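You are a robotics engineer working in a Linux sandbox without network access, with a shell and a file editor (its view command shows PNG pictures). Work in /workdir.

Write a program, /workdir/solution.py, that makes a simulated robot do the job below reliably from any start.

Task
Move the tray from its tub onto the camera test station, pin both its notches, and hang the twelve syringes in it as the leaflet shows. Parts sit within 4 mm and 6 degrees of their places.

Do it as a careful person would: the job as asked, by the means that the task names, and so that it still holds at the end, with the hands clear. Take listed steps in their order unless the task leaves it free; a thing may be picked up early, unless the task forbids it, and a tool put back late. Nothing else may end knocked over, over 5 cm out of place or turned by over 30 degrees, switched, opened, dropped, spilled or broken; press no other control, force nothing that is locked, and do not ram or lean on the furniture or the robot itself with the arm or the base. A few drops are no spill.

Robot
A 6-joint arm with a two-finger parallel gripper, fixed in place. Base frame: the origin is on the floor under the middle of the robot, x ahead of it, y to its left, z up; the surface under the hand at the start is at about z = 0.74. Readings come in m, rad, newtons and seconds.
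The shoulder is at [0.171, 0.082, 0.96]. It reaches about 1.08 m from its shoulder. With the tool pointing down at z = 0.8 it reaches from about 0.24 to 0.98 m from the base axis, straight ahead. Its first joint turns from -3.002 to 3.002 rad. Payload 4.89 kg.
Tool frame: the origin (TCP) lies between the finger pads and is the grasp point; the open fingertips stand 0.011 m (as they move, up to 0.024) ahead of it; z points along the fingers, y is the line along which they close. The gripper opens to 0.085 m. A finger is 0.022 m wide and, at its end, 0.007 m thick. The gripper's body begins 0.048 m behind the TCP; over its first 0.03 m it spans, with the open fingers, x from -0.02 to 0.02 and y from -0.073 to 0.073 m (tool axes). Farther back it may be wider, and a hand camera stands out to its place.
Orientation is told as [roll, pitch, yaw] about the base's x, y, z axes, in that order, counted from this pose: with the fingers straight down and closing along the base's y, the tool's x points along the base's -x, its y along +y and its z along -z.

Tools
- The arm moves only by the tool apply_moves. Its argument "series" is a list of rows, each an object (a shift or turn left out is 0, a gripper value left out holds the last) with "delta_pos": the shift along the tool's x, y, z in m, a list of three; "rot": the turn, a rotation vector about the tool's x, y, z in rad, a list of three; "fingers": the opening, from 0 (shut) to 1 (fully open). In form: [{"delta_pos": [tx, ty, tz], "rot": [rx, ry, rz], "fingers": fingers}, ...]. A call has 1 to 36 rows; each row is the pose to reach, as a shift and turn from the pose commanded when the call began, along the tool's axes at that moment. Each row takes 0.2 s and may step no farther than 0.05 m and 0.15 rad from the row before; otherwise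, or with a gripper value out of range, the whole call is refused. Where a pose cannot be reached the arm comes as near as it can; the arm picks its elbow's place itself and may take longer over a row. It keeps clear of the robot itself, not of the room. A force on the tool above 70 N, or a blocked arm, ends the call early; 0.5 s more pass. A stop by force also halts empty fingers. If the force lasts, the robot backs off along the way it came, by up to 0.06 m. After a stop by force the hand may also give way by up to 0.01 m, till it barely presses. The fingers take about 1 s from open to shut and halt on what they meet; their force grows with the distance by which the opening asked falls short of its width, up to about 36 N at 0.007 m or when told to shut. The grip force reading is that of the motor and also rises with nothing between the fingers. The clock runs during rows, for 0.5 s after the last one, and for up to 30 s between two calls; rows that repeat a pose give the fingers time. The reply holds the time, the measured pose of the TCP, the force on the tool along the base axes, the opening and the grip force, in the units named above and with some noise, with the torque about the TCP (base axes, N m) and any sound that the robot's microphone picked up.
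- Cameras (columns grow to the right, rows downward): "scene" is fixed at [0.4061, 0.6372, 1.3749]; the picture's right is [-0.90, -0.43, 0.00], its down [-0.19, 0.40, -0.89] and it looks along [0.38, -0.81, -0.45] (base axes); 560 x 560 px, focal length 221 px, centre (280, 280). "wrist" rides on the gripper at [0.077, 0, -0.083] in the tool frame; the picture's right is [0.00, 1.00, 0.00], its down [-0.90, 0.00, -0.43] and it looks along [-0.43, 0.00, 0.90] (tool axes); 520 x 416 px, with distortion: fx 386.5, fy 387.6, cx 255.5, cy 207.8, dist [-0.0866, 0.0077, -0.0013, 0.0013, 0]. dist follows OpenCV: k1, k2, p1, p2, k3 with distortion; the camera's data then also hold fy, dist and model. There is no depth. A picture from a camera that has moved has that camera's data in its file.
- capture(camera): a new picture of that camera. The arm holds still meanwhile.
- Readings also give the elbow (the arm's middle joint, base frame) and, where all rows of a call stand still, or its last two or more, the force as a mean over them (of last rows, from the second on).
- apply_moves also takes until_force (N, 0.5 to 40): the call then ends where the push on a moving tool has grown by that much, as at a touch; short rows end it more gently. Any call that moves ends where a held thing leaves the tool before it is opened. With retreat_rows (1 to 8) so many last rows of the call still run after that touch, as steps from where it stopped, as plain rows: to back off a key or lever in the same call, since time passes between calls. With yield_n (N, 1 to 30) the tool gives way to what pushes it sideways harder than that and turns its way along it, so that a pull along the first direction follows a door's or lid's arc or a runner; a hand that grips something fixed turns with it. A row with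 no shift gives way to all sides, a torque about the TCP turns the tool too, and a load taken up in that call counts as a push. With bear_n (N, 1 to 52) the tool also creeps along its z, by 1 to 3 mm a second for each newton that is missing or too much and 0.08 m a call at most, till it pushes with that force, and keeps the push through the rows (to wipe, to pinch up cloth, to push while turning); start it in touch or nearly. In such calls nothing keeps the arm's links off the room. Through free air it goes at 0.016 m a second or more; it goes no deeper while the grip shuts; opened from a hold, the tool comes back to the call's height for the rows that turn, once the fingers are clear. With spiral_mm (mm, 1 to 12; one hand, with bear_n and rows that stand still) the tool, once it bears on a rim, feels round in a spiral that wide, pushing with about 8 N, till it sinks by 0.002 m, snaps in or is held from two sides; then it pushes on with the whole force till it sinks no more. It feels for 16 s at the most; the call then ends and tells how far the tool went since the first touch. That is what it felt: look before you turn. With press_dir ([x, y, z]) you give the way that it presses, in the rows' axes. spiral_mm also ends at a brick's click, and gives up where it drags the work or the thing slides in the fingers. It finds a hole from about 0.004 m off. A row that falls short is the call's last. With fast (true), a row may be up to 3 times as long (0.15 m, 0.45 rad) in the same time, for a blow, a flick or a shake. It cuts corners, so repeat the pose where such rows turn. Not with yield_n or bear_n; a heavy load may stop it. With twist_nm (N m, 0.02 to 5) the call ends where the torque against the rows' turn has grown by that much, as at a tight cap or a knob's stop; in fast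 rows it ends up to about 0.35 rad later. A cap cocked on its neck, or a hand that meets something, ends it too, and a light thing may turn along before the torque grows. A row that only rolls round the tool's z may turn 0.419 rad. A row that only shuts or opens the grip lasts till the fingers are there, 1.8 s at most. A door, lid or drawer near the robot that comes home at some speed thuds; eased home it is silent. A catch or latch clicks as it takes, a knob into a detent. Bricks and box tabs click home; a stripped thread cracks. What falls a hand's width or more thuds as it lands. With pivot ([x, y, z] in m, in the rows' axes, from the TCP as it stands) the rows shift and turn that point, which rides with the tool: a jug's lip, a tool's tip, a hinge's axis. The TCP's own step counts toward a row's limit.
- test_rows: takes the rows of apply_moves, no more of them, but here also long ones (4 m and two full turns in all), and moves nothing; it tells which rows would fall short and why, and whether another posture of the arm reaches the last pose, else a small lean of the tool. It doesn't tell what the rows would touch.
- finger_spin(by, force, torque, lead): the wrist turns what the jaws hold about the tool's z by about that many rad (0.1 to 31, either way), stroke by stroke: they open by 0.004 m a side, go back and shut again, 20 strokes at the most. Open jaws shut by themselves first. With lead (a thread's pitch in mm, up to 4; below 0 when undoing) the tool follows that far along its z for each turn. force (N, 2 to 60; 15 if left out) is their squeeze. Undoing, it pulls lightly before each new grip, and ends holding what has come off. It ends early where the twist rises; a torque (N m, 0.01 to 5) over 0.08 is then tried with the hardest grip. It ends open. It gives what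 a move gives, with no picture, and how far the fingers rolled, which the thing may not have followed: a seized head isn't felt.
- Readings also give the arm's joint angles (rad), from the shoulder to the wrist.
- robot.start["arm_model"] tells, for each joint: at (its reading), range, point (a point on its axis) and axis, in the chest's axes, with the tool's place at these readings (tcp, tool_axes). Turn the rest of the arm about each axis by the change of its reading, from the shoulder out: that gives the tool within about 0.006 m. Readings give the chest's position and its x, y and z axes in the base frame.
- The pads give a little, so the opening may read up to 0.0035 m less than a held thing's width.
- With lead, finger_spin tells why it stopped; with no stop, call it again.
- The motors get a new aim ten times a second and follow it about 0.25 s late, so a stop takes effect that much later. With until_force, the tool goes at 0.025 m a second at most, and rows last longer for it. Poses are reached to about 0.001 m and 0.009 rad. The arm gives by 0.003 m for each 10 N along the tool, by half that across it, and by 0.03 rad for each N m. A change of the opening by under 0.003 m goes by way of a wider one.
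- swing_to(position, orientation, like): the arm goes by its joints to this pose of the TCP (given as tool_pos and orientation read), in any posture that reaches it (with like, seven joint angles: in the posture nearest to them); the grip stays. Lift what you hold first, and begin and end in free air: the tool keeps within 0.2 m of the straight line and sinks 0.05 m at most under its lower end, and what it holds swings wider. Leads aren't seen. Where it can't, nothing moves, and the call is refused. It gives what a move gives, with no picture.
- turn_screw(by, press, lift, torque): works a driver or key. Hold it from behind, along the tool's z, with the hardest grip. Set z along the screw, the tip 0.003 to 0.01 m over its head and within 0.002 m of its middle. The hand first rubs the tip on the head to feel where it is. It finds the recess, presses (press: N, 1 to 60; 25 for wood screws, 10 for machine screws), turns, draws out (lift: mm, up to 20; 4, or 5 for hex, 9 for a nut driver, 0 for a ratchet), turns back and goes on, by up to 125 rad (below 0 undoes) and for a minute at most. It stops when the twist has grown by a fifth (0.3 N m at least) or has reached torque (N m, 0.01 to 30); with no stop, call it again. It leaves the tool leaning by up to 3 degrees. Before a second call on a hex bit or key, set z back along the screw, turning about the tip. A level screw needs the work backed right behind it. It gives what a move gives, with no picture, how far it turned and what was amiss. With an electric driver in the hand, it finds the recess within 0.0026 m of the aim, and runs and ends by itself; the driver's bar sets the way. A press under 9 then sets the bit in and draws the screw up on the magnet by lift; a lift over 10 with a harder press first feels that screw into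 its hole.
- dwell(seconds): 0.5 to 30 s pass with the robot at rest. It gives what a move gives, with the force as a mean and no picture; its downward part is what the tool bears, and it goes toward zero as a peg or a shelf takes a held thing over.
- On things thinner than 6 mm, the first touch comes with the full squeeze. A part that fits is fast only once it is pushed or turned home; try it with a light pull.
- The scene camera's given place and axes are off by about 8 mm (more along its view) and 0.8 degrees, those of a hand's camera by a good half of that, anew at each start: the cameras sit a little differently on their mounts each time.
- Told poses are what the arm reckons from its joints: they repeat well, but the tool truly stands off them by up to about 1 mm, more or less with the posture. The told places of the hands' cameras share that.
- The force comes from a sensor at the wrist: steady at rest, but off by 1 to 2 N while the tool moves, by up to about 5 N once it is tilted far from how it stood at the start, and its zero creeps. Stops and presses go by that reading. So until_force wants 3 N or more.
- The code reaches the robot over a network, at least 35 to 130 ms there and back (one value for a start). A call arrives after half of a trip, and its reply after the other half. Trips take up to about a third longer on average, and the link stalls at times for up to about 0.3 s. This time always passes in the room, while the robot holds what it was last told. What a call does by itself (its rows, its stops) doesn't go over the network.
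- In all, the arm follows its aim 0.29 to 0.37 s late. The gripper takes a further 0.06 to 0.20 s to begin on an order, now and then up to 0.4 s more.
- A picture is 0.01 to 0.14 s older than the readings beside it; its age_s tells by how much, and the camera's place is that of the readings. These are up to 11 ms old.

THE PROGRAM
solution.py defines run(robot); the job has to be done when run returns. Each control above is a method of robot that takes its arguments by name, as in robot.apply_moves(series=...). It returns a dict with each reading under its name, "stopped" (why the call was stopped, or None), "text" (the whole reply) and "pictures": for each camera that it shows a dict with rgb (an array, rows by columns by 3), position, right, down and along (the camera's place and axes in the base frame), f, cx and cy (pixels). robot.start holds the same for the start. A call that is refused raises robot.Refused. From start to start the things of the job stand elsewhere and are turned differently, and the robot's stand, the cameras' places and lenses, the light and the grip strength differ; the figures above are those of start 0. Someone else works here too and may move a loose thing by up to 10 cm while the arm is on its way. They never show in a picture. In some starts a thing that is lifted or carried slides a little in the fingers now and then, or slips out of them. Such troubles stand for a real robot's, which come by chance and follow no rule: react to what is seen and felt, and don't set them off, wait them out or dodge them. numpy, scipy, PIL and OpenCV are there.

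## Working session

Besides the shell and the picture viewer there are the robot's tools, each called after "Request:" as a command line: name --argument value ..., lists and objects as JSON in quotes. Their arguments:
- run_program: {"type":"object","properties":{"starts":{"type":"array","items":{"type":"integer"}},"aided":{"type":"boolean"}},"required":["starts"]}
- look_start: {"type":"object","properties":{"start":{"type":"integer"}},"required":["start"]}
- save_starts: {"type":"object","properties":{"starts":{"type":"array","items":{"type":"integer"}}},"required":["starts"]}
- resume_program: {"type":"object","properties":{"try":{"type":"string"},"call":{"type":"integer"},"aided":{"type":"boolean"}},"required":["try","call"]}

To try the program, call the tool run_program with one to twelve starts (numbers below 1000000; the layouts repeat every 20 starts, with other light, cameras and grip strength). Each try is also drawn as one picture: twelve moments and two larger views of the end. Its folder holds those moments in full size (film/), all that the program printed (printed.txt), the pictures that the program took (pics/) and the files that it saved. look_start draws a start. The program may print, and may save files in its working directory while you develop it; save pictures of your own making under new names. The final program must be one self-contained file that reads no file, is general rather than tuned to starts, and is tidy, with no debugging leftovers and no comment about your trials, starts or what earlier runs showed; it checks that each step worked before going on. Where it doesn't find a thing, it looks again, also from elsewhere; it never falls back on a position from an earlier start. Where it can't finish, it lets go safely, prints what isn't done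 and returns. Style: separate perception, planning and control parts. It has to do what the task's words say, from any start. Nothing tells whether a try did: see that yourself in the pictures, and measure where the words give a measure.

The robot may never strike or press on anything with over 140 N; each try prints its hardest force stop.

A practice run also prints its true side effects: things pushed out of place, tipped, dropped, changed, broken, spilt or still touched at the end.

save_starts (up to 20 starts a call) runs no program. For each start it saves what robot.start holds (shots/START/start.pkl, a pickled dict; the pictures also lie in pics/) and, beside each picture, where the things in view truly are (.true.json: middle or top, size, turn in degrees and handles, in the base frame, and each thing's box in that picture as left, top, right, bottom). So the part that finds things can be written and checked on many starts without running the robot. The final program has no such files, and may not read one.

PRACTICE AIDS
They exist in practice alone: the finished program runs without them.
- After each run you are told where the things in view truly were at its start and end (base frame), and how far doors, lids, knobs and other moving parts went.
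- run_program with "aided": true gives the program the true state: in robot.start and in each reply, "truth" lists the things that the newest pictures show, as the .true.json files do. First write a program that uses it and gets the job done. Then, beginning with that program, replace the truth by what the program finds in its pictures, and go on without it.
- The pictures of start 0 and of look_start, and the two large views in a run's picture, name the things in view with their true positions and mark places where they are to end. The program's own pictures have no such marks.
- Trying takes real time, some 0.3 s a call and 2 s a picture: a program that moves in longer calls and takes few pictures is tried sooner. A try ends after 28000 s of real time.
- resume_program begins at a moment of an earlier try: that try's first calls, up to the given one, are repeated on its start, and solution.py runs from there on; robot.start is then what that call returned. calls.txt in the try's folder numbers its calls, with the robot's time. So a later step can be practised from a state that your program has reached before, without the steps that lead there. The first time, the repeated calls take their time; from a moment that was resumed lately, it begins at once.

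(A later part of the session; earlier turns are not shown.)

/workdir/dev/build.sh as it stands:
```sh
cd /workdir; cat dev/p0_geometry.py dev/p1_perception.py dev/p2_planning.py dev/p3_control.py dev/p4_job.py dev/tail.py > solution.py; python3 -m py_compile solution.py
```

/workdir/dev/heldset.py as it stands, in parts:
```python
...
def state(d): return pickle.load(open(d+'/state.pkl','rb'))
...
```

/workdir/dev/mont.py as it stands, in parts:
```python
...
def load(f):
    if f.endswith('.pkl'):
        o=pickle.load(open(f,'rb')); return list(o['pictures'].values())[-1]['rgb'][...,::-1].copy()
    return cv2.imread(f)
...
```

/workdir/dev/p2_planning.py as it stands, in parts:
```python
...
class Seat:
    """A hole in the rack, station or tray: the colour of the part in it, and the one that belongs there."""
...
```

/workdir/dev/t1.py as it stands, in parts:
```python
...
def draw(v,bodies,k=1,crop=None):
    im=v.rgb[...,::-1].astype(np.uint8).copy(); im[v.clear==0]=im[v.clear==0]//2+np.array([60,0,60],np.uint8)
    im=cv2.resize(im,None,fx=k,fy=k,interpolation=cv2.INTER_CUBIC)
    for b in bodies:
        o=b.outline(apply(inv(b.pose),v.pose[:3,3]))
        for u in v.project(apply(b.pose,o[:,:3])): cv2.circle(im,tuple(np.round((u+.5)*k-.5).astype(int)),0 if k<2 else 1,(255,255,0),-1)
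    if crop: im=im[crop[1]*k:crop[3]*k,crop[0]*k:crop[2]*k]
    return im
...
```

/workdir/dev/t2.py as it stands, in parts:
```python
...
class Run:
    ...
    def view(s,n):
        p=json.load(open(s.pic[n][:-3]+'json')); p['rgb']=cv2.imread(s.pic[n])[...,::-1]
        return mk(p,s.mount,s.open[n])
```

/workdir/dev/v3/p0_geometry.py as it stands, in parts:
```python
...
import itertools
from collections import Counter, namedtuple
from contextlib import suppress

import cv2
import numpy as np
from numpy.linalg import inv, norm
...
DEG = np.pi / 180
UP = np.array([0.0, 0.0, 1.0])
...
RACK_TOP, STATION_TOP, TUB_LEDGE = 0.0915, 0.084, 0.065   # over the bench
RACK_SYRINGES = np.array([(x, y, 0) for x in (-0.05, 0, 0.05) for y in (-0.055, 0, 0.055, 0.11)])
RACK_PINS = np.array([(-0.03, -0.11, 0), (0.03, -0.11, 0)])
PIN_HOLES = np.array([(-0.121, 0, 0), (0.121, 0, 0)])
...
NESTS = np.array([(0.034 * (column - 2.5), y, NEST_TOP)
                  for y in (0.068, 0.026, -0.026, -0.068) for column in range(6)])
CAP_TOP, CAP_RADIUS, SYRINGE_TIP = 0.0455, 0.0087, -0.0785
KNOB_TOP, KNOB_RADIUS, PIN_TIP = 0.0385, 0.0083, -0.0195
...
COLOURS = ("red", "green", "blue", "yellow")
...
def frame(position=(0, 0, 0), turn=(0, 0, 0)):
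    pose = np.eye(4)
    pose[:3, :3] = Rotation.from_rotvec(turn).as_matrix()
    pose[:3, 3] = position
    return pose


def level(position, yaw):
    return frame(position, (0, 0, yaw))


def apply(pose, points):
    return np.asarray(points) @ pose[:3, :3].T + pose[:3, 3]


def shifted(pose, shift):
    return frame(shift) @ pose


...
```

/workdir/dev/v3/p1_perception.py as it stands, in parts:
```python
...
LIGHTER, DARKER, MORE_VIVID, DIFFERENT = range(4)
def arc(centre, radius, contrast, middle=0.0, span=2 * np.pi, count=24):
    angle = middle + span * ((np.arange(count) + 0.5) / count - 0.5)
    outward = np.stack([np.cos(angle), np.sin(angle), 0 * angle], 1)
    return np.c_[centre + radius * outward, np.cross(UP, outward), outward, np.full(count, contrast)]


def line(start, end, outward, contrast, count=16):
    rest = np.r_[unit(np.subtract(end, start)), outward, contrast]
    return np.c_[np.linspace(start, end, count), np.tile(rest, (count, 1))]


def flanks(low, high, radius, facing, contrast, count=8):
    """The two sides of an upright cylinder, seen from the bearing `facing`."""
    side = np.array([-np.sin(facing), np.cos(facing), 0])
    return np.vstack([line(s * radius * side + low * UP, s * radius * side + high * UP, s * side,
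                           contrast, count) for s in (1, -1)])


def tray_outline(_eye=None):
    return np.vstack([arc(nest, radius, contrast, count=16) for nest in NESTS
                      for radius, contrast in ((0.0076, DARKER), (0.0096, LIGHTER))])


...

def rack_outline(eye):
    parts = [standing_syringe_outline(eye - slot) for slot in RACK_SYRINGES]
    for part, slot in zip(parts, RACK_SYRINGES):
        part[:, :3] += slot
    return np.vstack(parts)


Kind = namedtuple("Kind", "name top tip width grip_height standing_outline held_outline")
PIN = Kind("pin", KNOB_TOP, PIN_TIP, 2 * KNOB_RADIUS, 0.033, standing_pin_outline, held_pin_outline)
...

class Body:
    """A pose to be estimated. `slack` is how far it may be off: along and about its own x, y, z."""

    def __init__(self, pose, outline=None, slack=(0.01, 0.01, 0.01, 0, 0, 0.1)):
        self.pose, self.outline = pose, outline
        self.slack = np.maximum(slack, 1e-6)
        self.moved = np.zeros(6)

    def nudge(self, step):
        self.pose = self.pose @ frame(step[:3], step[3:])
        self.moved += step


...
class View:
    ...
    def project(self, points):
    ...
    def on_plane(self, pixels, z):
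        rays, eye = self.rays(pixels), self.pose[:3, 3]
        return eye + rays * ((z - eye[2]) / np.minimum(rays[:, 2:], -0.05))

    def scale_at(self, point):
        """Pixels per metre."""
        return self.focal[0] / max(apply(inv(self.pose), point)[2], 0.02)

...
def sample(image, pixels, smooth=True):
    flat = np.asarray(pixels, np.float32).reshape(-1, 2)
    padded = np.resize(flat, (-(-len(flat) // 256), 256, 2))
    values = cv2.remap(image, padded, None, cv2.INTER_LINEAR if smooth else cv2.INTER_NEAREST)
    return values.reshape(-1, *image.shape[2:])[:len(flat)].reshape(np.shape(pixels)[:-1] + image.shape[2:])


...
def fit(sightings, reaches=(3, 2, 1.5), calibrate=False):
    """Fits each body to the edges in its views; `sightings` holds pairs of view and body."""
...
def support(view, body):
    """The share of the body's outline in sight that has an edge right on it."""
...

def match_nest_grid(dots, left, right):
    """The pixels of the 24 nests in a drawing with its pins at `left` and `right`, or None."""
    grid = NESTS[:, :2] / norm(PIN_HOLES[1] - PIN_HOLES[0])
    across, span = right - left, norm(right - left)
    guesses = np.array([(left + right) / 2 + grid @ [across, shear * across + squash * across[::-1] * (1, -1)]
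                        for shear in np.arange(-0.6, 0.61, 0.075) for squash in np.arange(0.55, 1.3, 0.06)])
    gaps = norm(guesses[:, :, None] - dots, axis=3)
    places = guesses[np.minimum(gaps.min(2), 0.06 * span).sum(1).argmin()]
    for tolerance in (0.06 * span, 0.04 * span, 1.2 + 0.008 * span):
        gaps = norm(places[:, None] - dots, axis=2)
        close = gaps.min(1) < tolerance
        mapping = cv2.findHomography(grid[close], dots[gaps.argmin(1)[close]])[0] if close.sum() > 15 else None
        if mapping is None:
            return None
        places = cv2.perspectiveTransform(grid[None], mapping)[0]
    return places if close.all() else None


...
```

View /workdir/tmp/m.png

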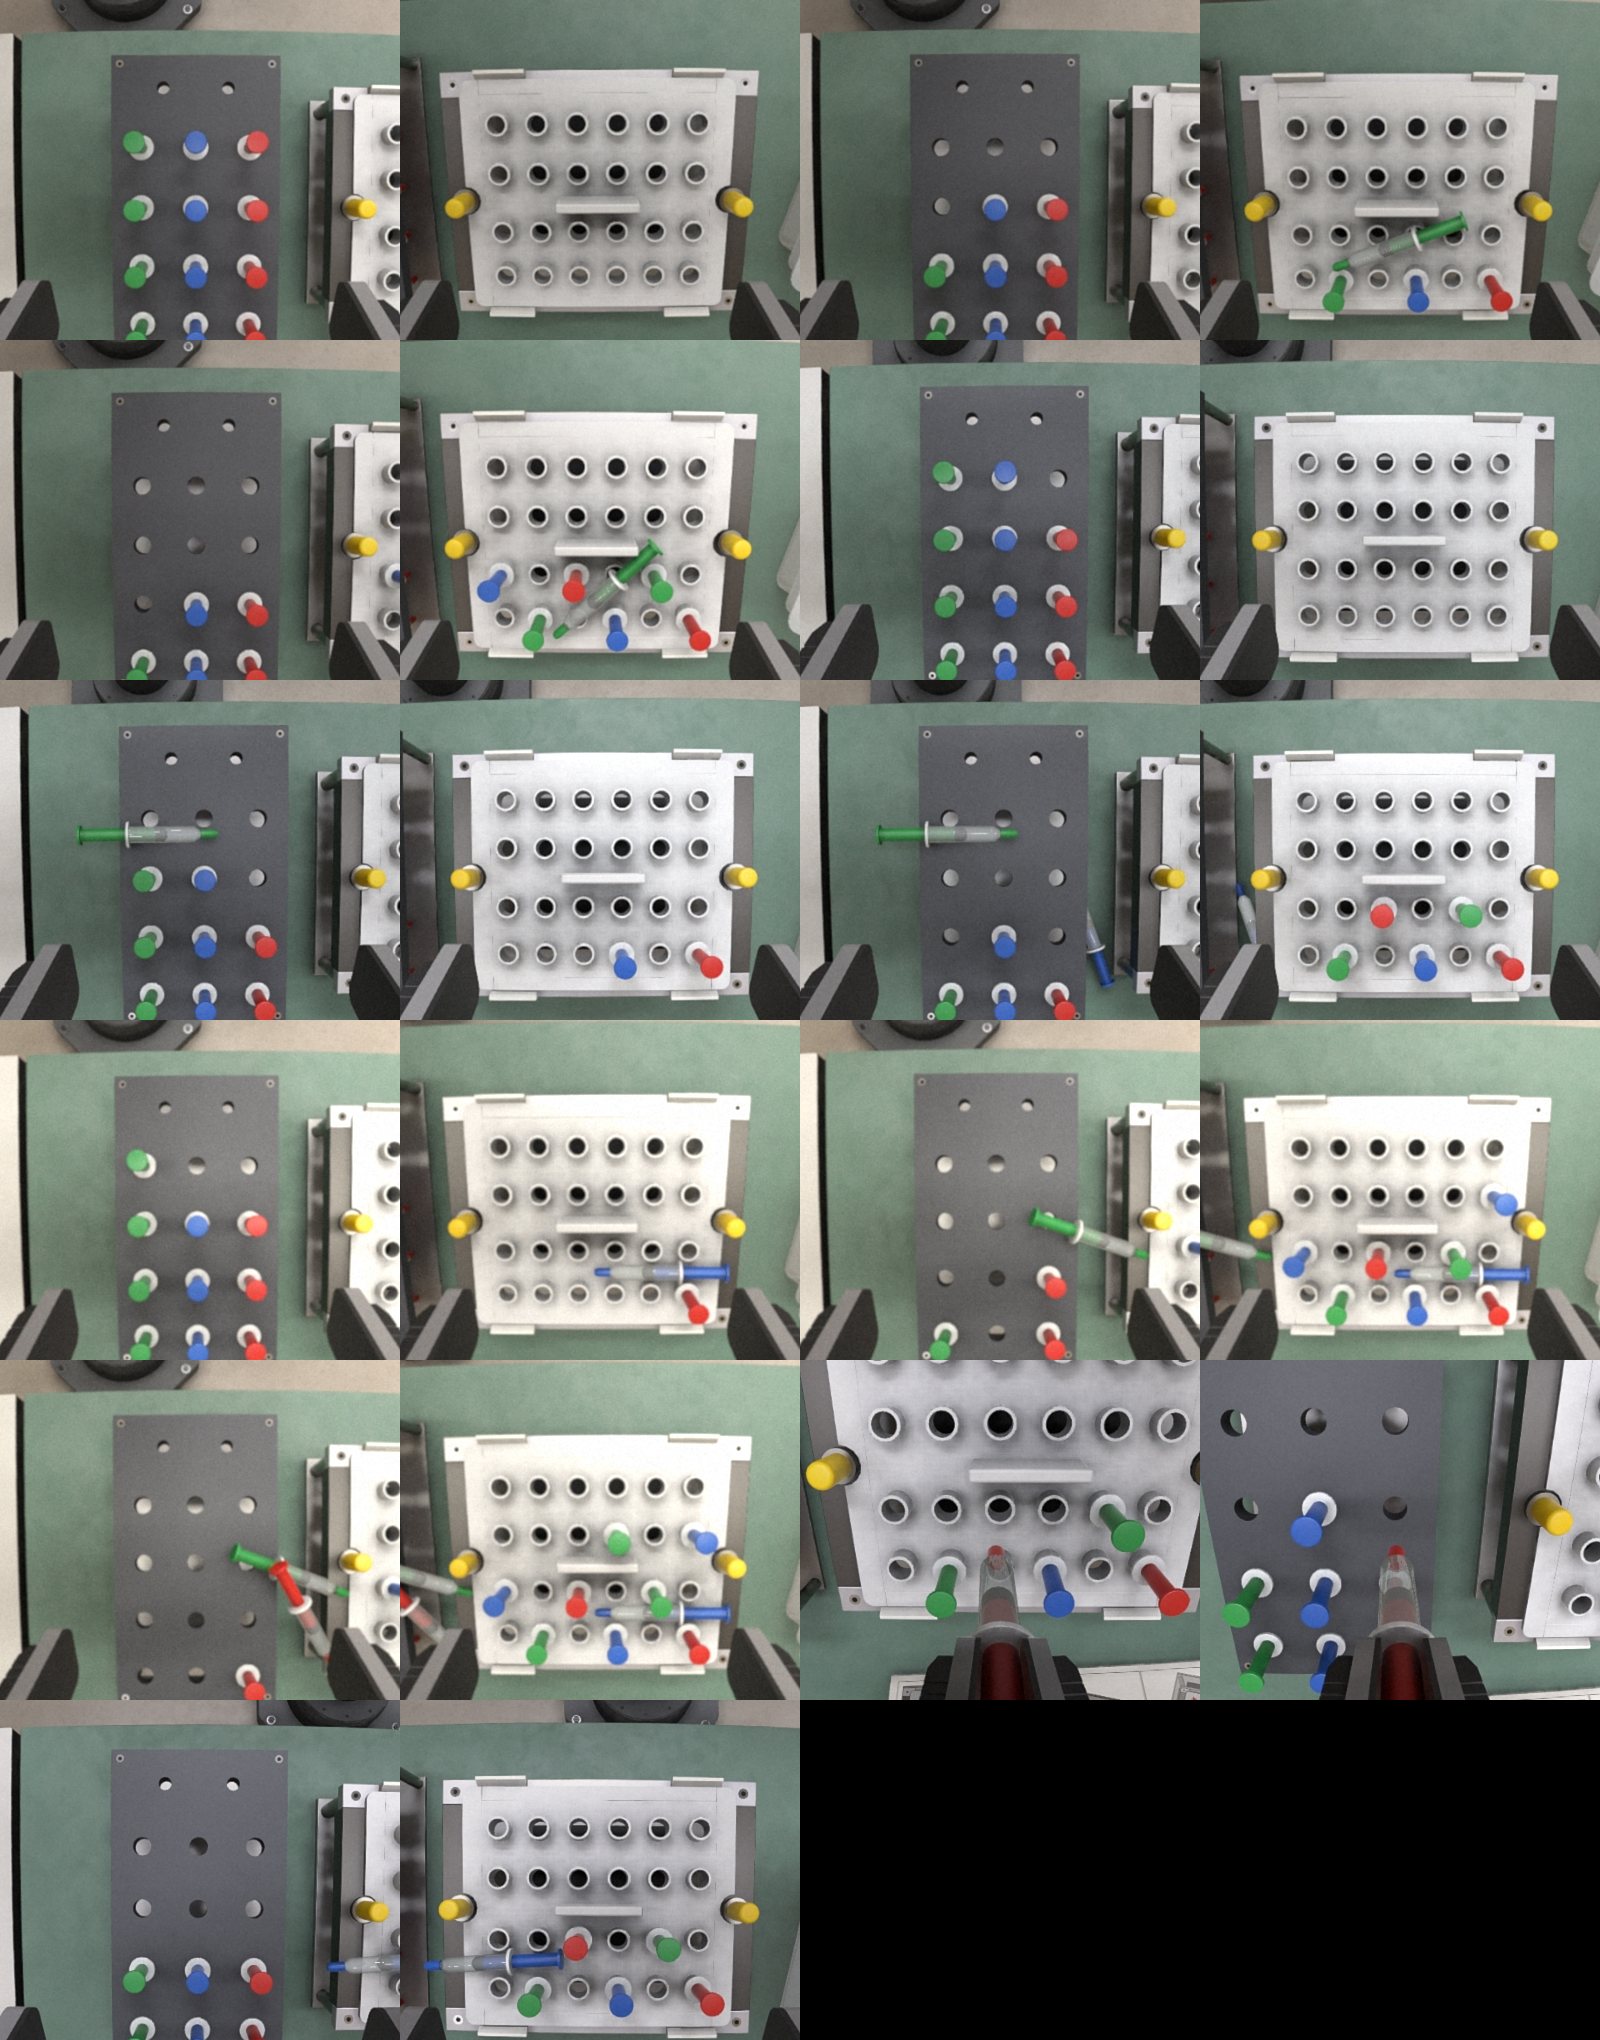

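```bash
cd /workdir; python3 - <<'EOF'
p=open('dev/p1_perception.py').read()
p=p.replace('''def tray_outline(_eye=None):''','''def end_rim(z, radius, end, eye, contrast, count=8):
    """The half of a cylinder's upper (`end` 1) or lower (-1) edge that belongs to its outline."""
    is_far_half = end * (eye[2] - z) > 0
    edge = arc(z * UP, radius, contrast, np.arctan2(eye[1], eye[0]) + np.pi * is_far_half, 160 * DEG, count)
    edge[:, 8] = end
    return edge


def tray_outline(_eye=None):''',1)
p=p.replace('''def rack_outline(eye):''','''def loose_pin_outline(eye):
    facing = np.arctan2(eye[1], eye[0])
    return np.vstack([end_rim(0.0368, 0.0075, 1, eye, MORE_VIVID, 12),
                      flanks(0.011, 0.034, KNOB_RADIUS, facing, MORE_VIVID, 10),
                      flanks(0.002, 0.006, 0.0115, facing, DIFFERENT, 3),
                      end_rim(0.001, 0.0115, -1, eye, DIFFERENT),
                      flanks(-0.017, -0.005, 0.0049, facing, DIFFERENT, 5),
                      end_rim(PIN_TIP, 0.0047, -1, eye, DIFFERENT, 6)])


def loose_syringe_outline(eye):
    facing = np.arctan2(eye[1], eye[0])
    return np.vstack([end_rim(0.0452, CAP_RADIUS, 1, eye, MORE_VIVID, 12),
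                      flanks(0.007, 0.038, 0.0052, facing, MORE_VIVID, 10),
                      end_rim(0.002, 0.0115, 1, eye, DIFFERENT),
                      end_rim(0.0, 0.0115, -1, eye, DIFFERENT),
                      flanks(-0.052, -0.008, 0.0072, facing, DIFFERENT),
                      flanks(-0.075, -0.068, 0.0037, facing, MORE_VIVID, 4),
                      end_rim(-0.0775, 0.0037, -1, eye, MORE_VIVID, 6)])


def rack_outline(eye):''',1)
old=p[p.index('Kind = namedtuple'):p.index('class Body')]
p=p.replace(old,'''# The heights are those of the TCP in an upright grip, and of the places for a crosswise grip.
Kind = namedtuple("Kind", "name top tip width grip_height cross_heights standing_outline held_outline loose_outline")
PIN = Kind("pin", KNOB_TOP, PIN_TIP, 2 * KNOB_RADIUS, 0.033, (0.023, 0.03),
           standing_pin_outline, held_pin_outline, loose_pin_outline)
SYRINGE = Kind("syringe", CAP_TOP, SYRINGE_TIP, 0.015, 0.0268, (-0.014, 0.015, 0.022, 0.029, -0.03, -0.045),
               standing_syringe_outline, held_syringe_outline, loose_syringe_outline)


''')
p=p.replace('''def match_nest_grid(''','''def stray_colour(view, colour, seats):
    """A mask of the pixels of a colour that belong to no part standing in a seat."""
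    mask = (view.colour == COLOURS.index(colour)).astype(np.uint8)
    for seat in seats:
        if seat.colour == colour:
            foot, head = apply(seat.pose(0), [(0, 0, 0), seat.kind.top * UP])
            cv2.line(mask, *view.project([foot, head]).astype(int).tolist(), 0, int(0.026 * view.scale_at(head)))
    return mask


def stray_spots(view, mask, z):
    """Where, taken to be at height z, a mask has patches as large as a part's head; the largest first."""
    depth = cv2.distanceTransform(mask, cv2.DIST_L2, 5)
    _, labels, stats, centres = cv2.connectedComponentsWithStats(mask)
    for label in np.argsort(-stats[1:, cv2.CC_STAT_AREA])[:5] + 1:
        spot = view.on_plane(centres[label], z)[0]
        scale = view.scale_at(spot)
        if 0.003 < depth[labels == label].max() / scale < 0.015 and stats[label, cv2.CC_STAT_AREA] > 1.2e-4 * scale ** 2:
            yield spot


def fallen_pose(views, masks, kind, spot):
    """The pose of a part near a spot whose head shows in the masks, or None."""
    depths = [np.minimum(cv2.distanceTransform(mask, cv2.DIST_L2, 5), 6) for mask in masks]

    def votes(points):
        return sum(sample(depth, view.project(points)) for view, depth in zip(views, depths))

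    grid = spot + np.mgrid[-0.06:0.06:0.003, -0.06:0.06:0.003, -0.085:0.06:0.003].reshape(3, -1).T
    middles = grid[np.argsort(votes(grid))[-150:]]
    turns = np.array([level((0, 0, 0), yaw * DEG) @ frame(turn=(0, tilt * DEG, 0))
                      for yaw in range(0, 360, 10) for tilt in range(10, 180, 10)])
    probes = turns[:, None, None, :3, 2] * kind.top * np.linspace(-0.4, 0.4, 7)[:, None]
    scores = votes(middles[:, None] + probes).sum(2)
    fits = []
    for k in np.argsort(scores.max(1))[-16:]:
        pose = shifted(turns[k], middles[scores[k].argmax()]) @ frame(-kind.top / 2 * UP)
        body = Body(pose, kind.loose_outline, (0.004, 0.004, 0.008, 0.15, 0.15, 0))
        fit([(view, body) for view in views], (6, 4, 2))
        fits.append((np.mean(sorted(support(view, body) for view in views)[-3:]), body.pose))
    share, pose = max(fits, key=lambda fitted: fitted[0])
    trace('fallen', share, apply(pose, (kind.top + kind.tip) / 2 * UP), pose[:3, 2], sorted([f[0] for f in fits])[::-3])
    return pose if share > 0.5 else None


def match_nest_grid(''',1)
open('dev/p1_perception.py','w').write(p)
EOF
cat > dev/tfall.py <<'EOF'
__name__='x'; exec(open('/workdir/dev/t2.py').read())
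def trace(*a): print('   ',*a)
def seats_of(r,stock):
    st=pickle.load(open(r.d+'/state.pkl','rb')); rack,station,tray=(Body(st[k]) for k in ('rack','station','tray'))
    S=[Seat(PIN,rack,s) for s in RACK_PINS]+[Seat(SYRINGE,rack,s) for s in RACK_SYRINGES]+[Seat(PIN,station,h) for h in PIN_HOLES]+[Seat(SYRINGE,tray,n) for n in NESTS]
    for s,c in zip(S,stock): s.colour={k[0]:k for k in COLOURS}.get(c)
    return st,S
L=[]
for s in (0,3,7,16):
    r=Run('/workdir/runs/015_start%d'%s)
    for i in [i for i,l in enumerate(r.L) if l.startswith('NOTE')]:
        colour=r.L[i].split()[4]
        j=next(k for k in range(i,len(r.L)) if r.L[k].startswith(('SYR','PIN')) or k==len(r.L)-1)
        caps=[int(l.split()[0][1:]) for l in r.L[i:j] if 'capture' in l][:8]
        if len(caps)<8: continue
        stock=[l for l in r.L[i:j] if l.startswith('stock')][-1].split()[1]
        st,S=seats_of(r,stock); V=[r.view(n) for n in caps]; M=[stray_colour(v,colour,S) for v in V]
        print(s,r.L[i],{l[:70] for n in caps for l in r.after[n] if 'TRUTH '+colour in l and 'size' in l})
        spots=[sp for v,m in zip(V,M) for sp in stray_spots(v,m,st['bench']+STATION_TOP)]
        print('   spots',np.round(spots,3).tolist())
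        if not spots: continue
        t=time.time(); pose=fallen_pose(V,M,SYRINGE,spots[0]); print('   ',time.time()-t)
        if pose is None: continue
        b=Body(pose,loose_syringe_outline); row=[]
        for v in sorted(V,key=lambda v:-support(v,b))[:5]:
            c=np.clip(v.project(apply(pose,(0,0,-0.015))),(80,80),(440,336)).astype(int)
            row.append(draw(v,[b],2,(c[0]-80,c[1]-80,c[0]+80,c[1]+80)))
        L.append(np.hstack(row))
cv2.imwrite('/workdir/tmp/m.png',np.vstack(L))
EOF
python3 dev/tfall.py | cut -c1-330
```

```text
0 NOTE injected drop syringe green 10 flat {"TRUTH green test syringe [ 0.818 -0.147  0.851] -19.0 87 {'size': [0.0"}
   spots [[0.841, -0.113, 0.824], [0.863, -0.095, 0.824], [0.848, -0.105, 0.824], [0.836, -0.117, 0.824], [0.848, -0.118, 0.824]]
    fallen 0.6623931623931624 [ 0.8126 -0.145   0.8598] [ 0.4624  0.8758 -0.1385] [np.float64(0.6623931623931624), np.float64(0.44871794871794873), np.float64(0.39706428836863616), np.float64(0.3803418803418803), np.float64(0.3717948717948718), np.float64(0.3174048174048174)]
    2.074861764907837
0 NOTE injected drop syringe blue 0 lift set()
   spots []
3 NOTE injected drop syringe red 7 flat {"TRUTH red test syringe [ 0.875 -0.218  0.75 ] 105.0 86 {'size': [0.023"}
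   spots [[0.807, -0.208, 0.824], [0.758, -0.244, 0.824], [0.79, -0.21, 0.824], [0.81, -0.189, 0.824], [0.788, -0.188, 0.824]]
    fallen 0.8903133903133904 [ 0.8742 -0.2208  0.7505] [-0.9561 -0.2824  0.0779] [np.float64(0.8903133903133904), np.float64(0.6634615384615384), np.float64(0.5444000444000444), np.float64(0.4188034188034188), np.float64(0.4090193432298696), np.float64(0.3461538461538462)]
    1.9532411098480225
3 NOTE injected drop syringe green 3 flat {"TRUTH green test syringe [ 0.435 -0.287  0.842] 138.0 86 {'size': [0.0"}
   spots [[0.398, -0.321, 0.824], [0.472, -0.248, 0.824], [0.405, -0.318, 0.824], [0.476, -0.247, 0.824], [0.395, -0.329, 0.824], [0.471, -0.252, 0.824], [0.404, -0.328, 0.824], [0.477, -0.252, 0.824]]
    fallen 0.8888888888888888 [ 0.4335 -0.2874  0.8434] [-0.7056 -0.7059  0.0619] [np.float64(0.8888888888888888), np.float64(0.49572649572649574), np.float64(0.4017094017094018), np.float64(0.37815425315425316), np.float64(0.36752136752136755), np.float64(0.32478632478632474)]
    1.9864864349365234
3 NOTE injected drop syringe blue 2 flat {"TRUTH blue test syringe [ 0.618 -0.256  0.75 ] -113.0 86 {'size': [0.0"}
   spots [[0.628, -0.276, 0.824], [0.619, -0.281, 0.824], [0.639, -0.244, 0.824], [0.631, -0.259, 0.824], [0.611, -0.259, 0.824]]
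    fallen 0.7350427350427351 [ 0.6173 -0.2571  0.7507] [ 0.8981 -0.4345  0.0685] [np.float64(0.7350427350427351), np.float64(0.44017094017094016), np.float64(0.4188034188034188), np.float64(0.3931623931623931), np.float64(0.35042735042735046), np.float64(0.2905982905982906)]
    2.1217498779296875
7 NOTE injected drop syringe blue 10 flat {"TRUTH blue test syringe [ 0.871 -0.115  0.84 ] -44.0 86 {'size': [0.02"}
   spots [[0.912, -0.085, 0.824], [0.918, -0.079, 0.824], [0.907, -0.09, 0.824], [0.917, -0.088, 0.824]]
    fallen 0.6153846153846154 [ 0.8733 -0.1128  0.8436] [ 0.7267  0.6859 -0.0365] [np.float64(0.6153846153846154), np.float64(0.5170940170940171), np.float64(0.5), np.float64(0.4615384615384615), np.float64(0.4102564102564103), np.float64(0.3763025406861023)]
    1.8969414234161377
7 NOTE injected drop syringe green 7 flat {"TRUTH green test syringe [ 0.679 -0.262  0.84 ] -50.0 79 {'size': [0.0"}
   spots [[0.646, -0.278, 0.824], [0.635, -0.293, 0.824], [0.728, -0.241, 0.824], [0.652, -0.277, 0.824], [0.649, -0.284, 0.824], [0.729, -0.24, 0.824], [0.645, -0.285, 0.824], [0.731, -0.239, 0.824], [0.637, -0.296, 0.824], [0.653, -0.286, 0.824], [0.64, -0.299, 0.824], [0.729, -0.242, 0.824]]
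    fallen 0.4930625414496383 [ 0.6285 -0.3023  0.8129] [0.4239 0.5569 0.7142] [np.float64(0.4930625414496383), np.float64(0.4605329311211664), np.float64(0.37265654204127147), np.float64(0.3551994301994302), np.float64(0.3439241917502787), np.float64(0.3068910256410256)]
    2.1350085735321045
7 NOTE injected drop syringe red 2 flat {"TRUTH red test syringe [ 0.715 -0.278  0.845] 81.0 74 {'size': [0.023,"}
   spots [[0.683, -0.266, 0.824], [0.724, -0.277, 0.824], [0.669, -0.289, 0.824], [0.712, -0.291, 0.824], [0.693, -0.263, 0.824], [0.675, -0.283, 0.824], [0.717, -0.287, 0.824], [0.768, -0.292, 0.824], [0.681, -0.277, 0.824], [0.723, -0.284, 0.824], [0.771, -0.292, 0.824], [0.663, -0.297, 0.824], [0.766, -0.295, 0.824], [0.708, 
    fallen 0.8856927386339152 [ 0.7154 -0.2782  0.8452] [-0.9353  0.2114  0.2838] [np.float64(0.8856927386339152), np.float64(0.8783308195072901), np.float64(0.5607471058598877), np.float64(0.520408163265306), np.float64(0.5019635126777984), np.float64(0.45051006341328925)]
    2.0925216674804688
16 NOTE injected drop syringe blue 6 flat {"TRUTH blue test syringe [ 0.646 -0.216  0.84 ] 164.0 84 {'size': [0.02"}
   spots [[0.646, -0.162, 0.824], [0.653, -0.266, 0.824], [0.647, -0.178, 0.824], [0.653, -0.275, 0.824], [0.649, -0.147, 0.824], [0.655, -0.263, 0.824], [0.65, -0.173, 0.824], [0.655, -0.272, 0.824], [0.649, -0.163, 0.824], [0.655, -0.268, 0.824], [0.651, -0.193, 0.824], [0.656, -0.279, 0.824], [0.655, -0.154, 0.824], [0.658, -
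    fallen 0.5851139601139601 [ 0.6401 -0.2151  0.8552] [ 0.0219  0.9838 -0.178 ] [np.float64(0.5851139601139601), np.float64(0.5299145299145299), np.float64(0.5186783406295602), np.float64(0.47008547008547), np.float64(0.44871794871794873), np.float64(0.4219180066637694)]
    2.1187329292297363
```

View /workdir/tmp/m.png

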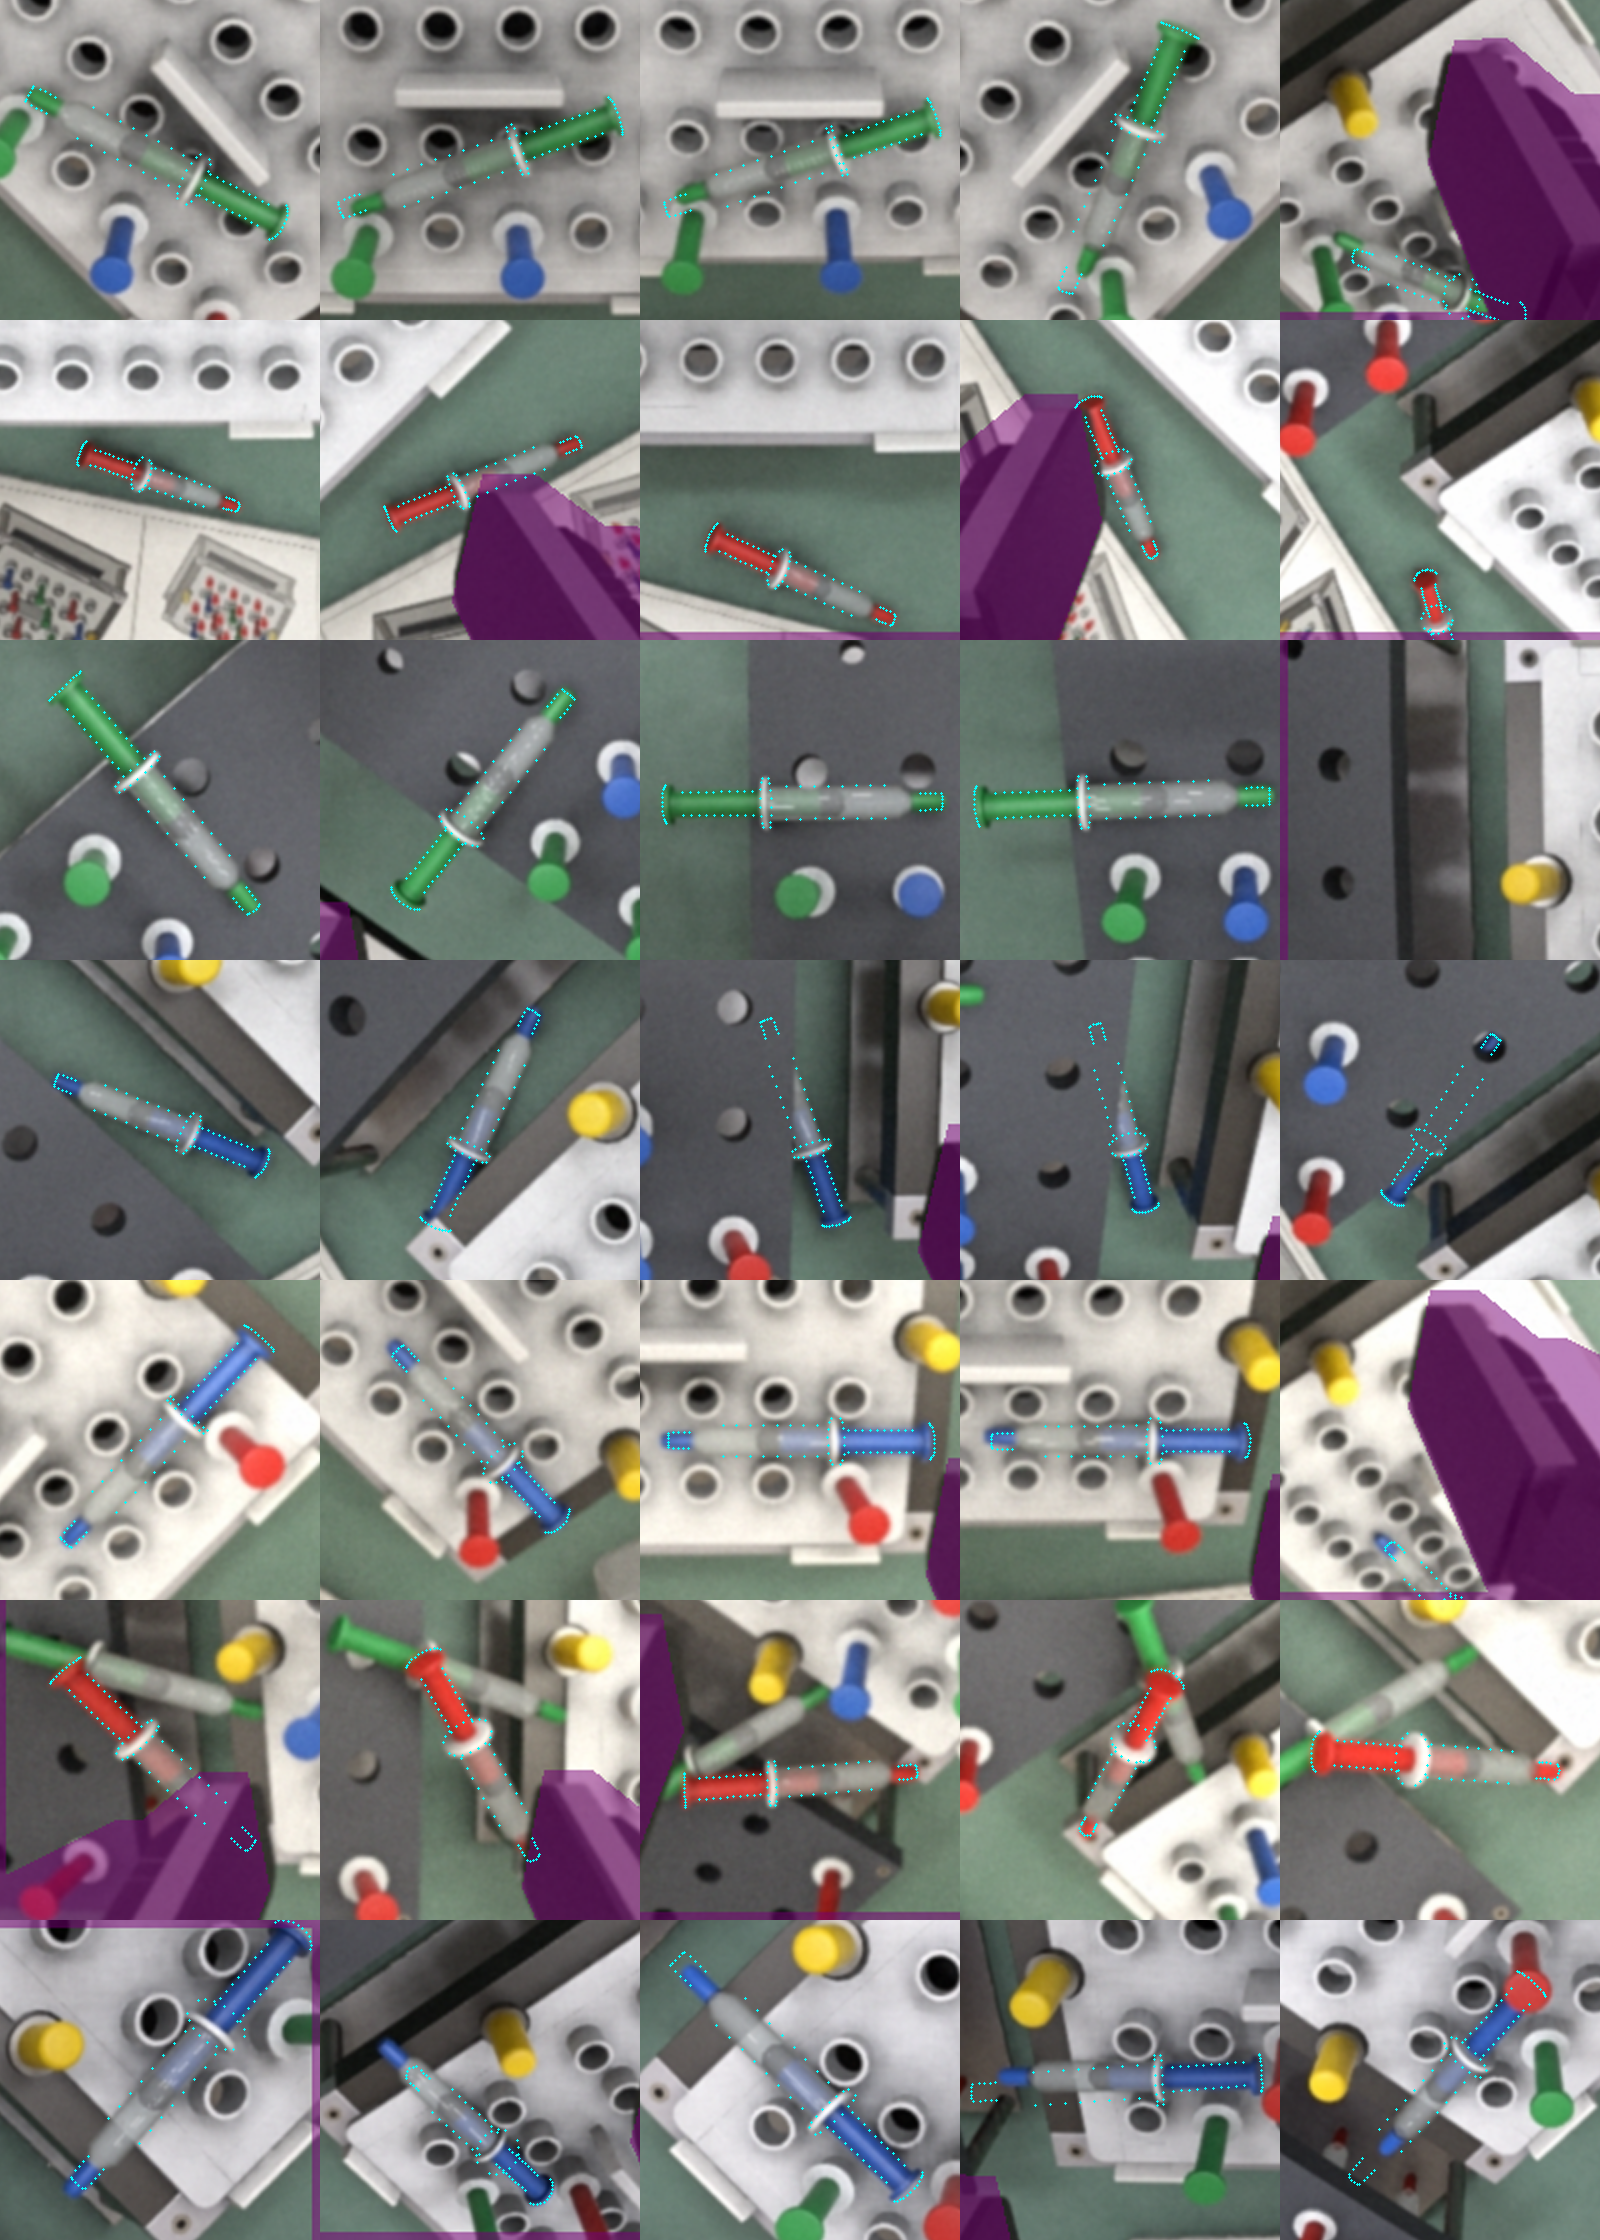

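```bash
cd /workdir; python3 - <<'EOF'
p=open('dev/p1_perception.py').read()
old=p[p.index('def fallen_pose'):p.index('def match_nest_grid')]
p=p.replace(old,'''def fallen_pose(views, masks, kind, spot):
    """The pose of a part near a spot whose colour shows in the masks, or None."""
    depths = [np.clip(cv2.distanceTransform(mask, cv2.DIST_L2, 5)
                      - cv2.distanceTransform(1 - mask, cv2.DIST_L2, 5), -6, 6) for mask in masks]

    def votes(points):
        return sum(sample(depth + 6, view.project(points)) for view, depth in zip(views, depths))

    grid = spot + np.mgrid[-0.06:0.06:0.003, -0.06:0.06:0.003, -0.085:0.06:0.003].reshape(3, -1).T
    middles = grid[np.argsort(votes(grid))[-100:]]
    turns = np.array([level((0, 0, 0), yaw * DEG) @ frame(turn=(0, tilt * DEG, 0))
                      for yaw in range(0, 360, 5) for tilt in range(10, 125, 5)])
    probes = turns[:, None, None, :3, 2] * (np.array(kind.coloured_heights)[:, None] - kind.top / 2)
    scores = votes(middles[:, None] + probes).sum(2)
    fits = []
    for k, flip in itertools.product(np.argsort(scores.max(1))[-8:], (0, np.pi)):
        pose = shifted(turns[k], middles[scores[k].argmax()]) @ frame(turn=(flip, 0, 0)) @ frame(-kind.top / 2 * UP)
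        body = Body(pose, kind.loose_outline, (0.004, 0.004, 0.008, 0.15, 0.15, 0))
        fit([(view, body) for view in views], (6, 4, 3, 2))
        fits.append((np.mean(sorted(support(view, body) for view in views)[-3:]), body.pose))
    share, pose = max(fits, key=lambda fitted: fitted[0])
    trace('fallen', share, apply(pose, (kind.top + kind.tip) / 2 * UP), pose[:3, 2], np.round(sorted([f[0] for f in fits])[::-2], 2))
    return pose if share > 0.55 else None


''')
old=p[p.index('# The heights are those'):p.index('class Body')]
p=p.replace(old,'''@dataclass(frozen=True)
class Kind:
    """What pins or syringes are like. The heights are in the part's frame."""
    name: str
    top: float
    tip: float
    width: float                # between the pads
    grip_height: float          # of the TCP in an upright grip
    crosswise_heights: tuple    # where it can be gripped from the side
    coloured_heights: tuple
    standing_outline: Callable
    held_outline: Callable
    loose_outline: Callable


PIN = Kind("pin", KNOB_TOP, PIN_TIP, 2 * KNOB_RADIUS, 0.033, (0.023, 0.03), (0.005, 0.012, 0.019, 0.026, 0.033),
           standing_pin_outline, held_pin_outline, loose_pin_outline)
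SYRINGE = Kind("syringe", CAP_TOP, SYRINGE_TIP, 0.015, 0.0268, (-0.014, 0.015, 0.022, 0.029, -0.03, -0.045),
               (-0.074, -0.069, 0.006, 0.015, 0.024, 0.033, 0.042),
               standing_syringe_outline, held_syringe_outline, loose_syringe_outline)


''')
open('dev/p1_perception.py','w').write(p)
p=open('dev/p0_geometry.py').read()
p=p.replace("from collections import Counter, namedtuple\nfrom contextlib import suppress\n","from collections import Counter\nfrom collections.abc import Callable\nfrom contextlib import suppress\nfrom dataclasses import dataclass\n")
open('dev/p0_geometry.py','w').write(p)
EOF
python3 dev/tfall.py | grep -v spots | cut -c1-200
```

```text
0 NOTE injected drop syringe green 10 flat {"TRUTH green test syringe [ 0.818 -0.147  0.851] -19.0 87 {'size': [0.0"}
    fallen 0.8034188034188036 [ 0.8157 -0.1464  0.8513] [0.3974 0.9163 0.0497] [0.8  0.8  0.79 0.5  0.44 0.39 0.35 0.33]
    4.25534987449646
0 NOTE injected drop syringe blue 0 lift set()
3 NOTE injected drop syringe red 7 flat {"TRUTH red test syringe [ 0.875 -0.218  0.75 ] 105.0 86 {'size': [0.023"}
    fallen 0.8945868945868947 [ 0.8743 -0.2208  0.7503] [-0.9561 -0.2822  0.0786] [0.89 0.89 0.89 0.89 0.44 0.43 0.42 0.37]
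    3.962226390838623
3 NOTE injected drop syringe green 3 flat {"TRUTH green test syringe [ 0.435 -0.287  0.842] 138.0 86 {'size': [0.0"}
    fallen 0.8888888888888888 [ 0.4335 -0.2875  0.8434] [-0.7056 -0.7059  0.0622] [0.89 0.89 0.89 0.41 0.41 0.39 0.37 0.34]
    3.482330322265625
3 NOTE injected drop syringe blue 2 flat {"TRUTH blue test syringe [ 0.618 -0.256  0.75 ] -113.0 86 {'size': [0.0"}
    fallen 0.7478632478632479 [ 0.6174 -0.2572  0.7505] [ 0.8981 -0.4344  0.069 ] [0.75 0.74 0.74 0.74 0.41 0.39 0.33 0.31]
    3.291635751724243
7 NOTE injected drop syringe blue 10 flat {"TRUTH blue test syringe [ 0.871 -0.115  0.84 ] -44.0 86 {'size': [0.02"}
    fallen 0.8034188034188033 [ 0.8723 -0.1146  0.8419] [0.7    0.7112 0.0648] [0.8  0.79 0.6  0.59 0.48 0.44 0.42 0.36]
    3.008319854736328
7 NOTE injected drop syringe green 7 flat {"TRUTH green test syringe [ 0.679 -0.262  0.84 ] -50.0 79 {'size': [0.0"}
    fallen 0.935897435897436 [ 0.6798 -0.262   0.8407] [-0.8852 -0.4186  0.2029] [0.94 0.92 0.91 0.47 0.43 0.41 0.38 0.34]
    2.9128286838531494
7 NOTE injected drop syringe red 2 flat {"TRUTH red test syringe [ 0.715 -0.278  0.845] 81.0 74 {'size': [0.023,"}
    fallen 0.8968343747755512 [ 0.7154 -0.2783  0.8453] [-0.9356  0.2106  0.2833] [0.9  0.88 0.88 0.87 0.59 0.53 0.49 0.48]
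    2.7722177505493164
16 NOTE injected drop syringe blue 6 flat {"TRUTH blue test syringe [ 0.646 -0.216  0.84 ] 164.0 84 {'size': [0.02"}
    fallen 0.8315972222222222 [ 0.646  -0.2157  0.8409] [-0.0875  0.9914  0.0971] [0.83 0.83 0.83 0.83 0.64 0.59 0.57 0.56]
    2.7355594635009766
```

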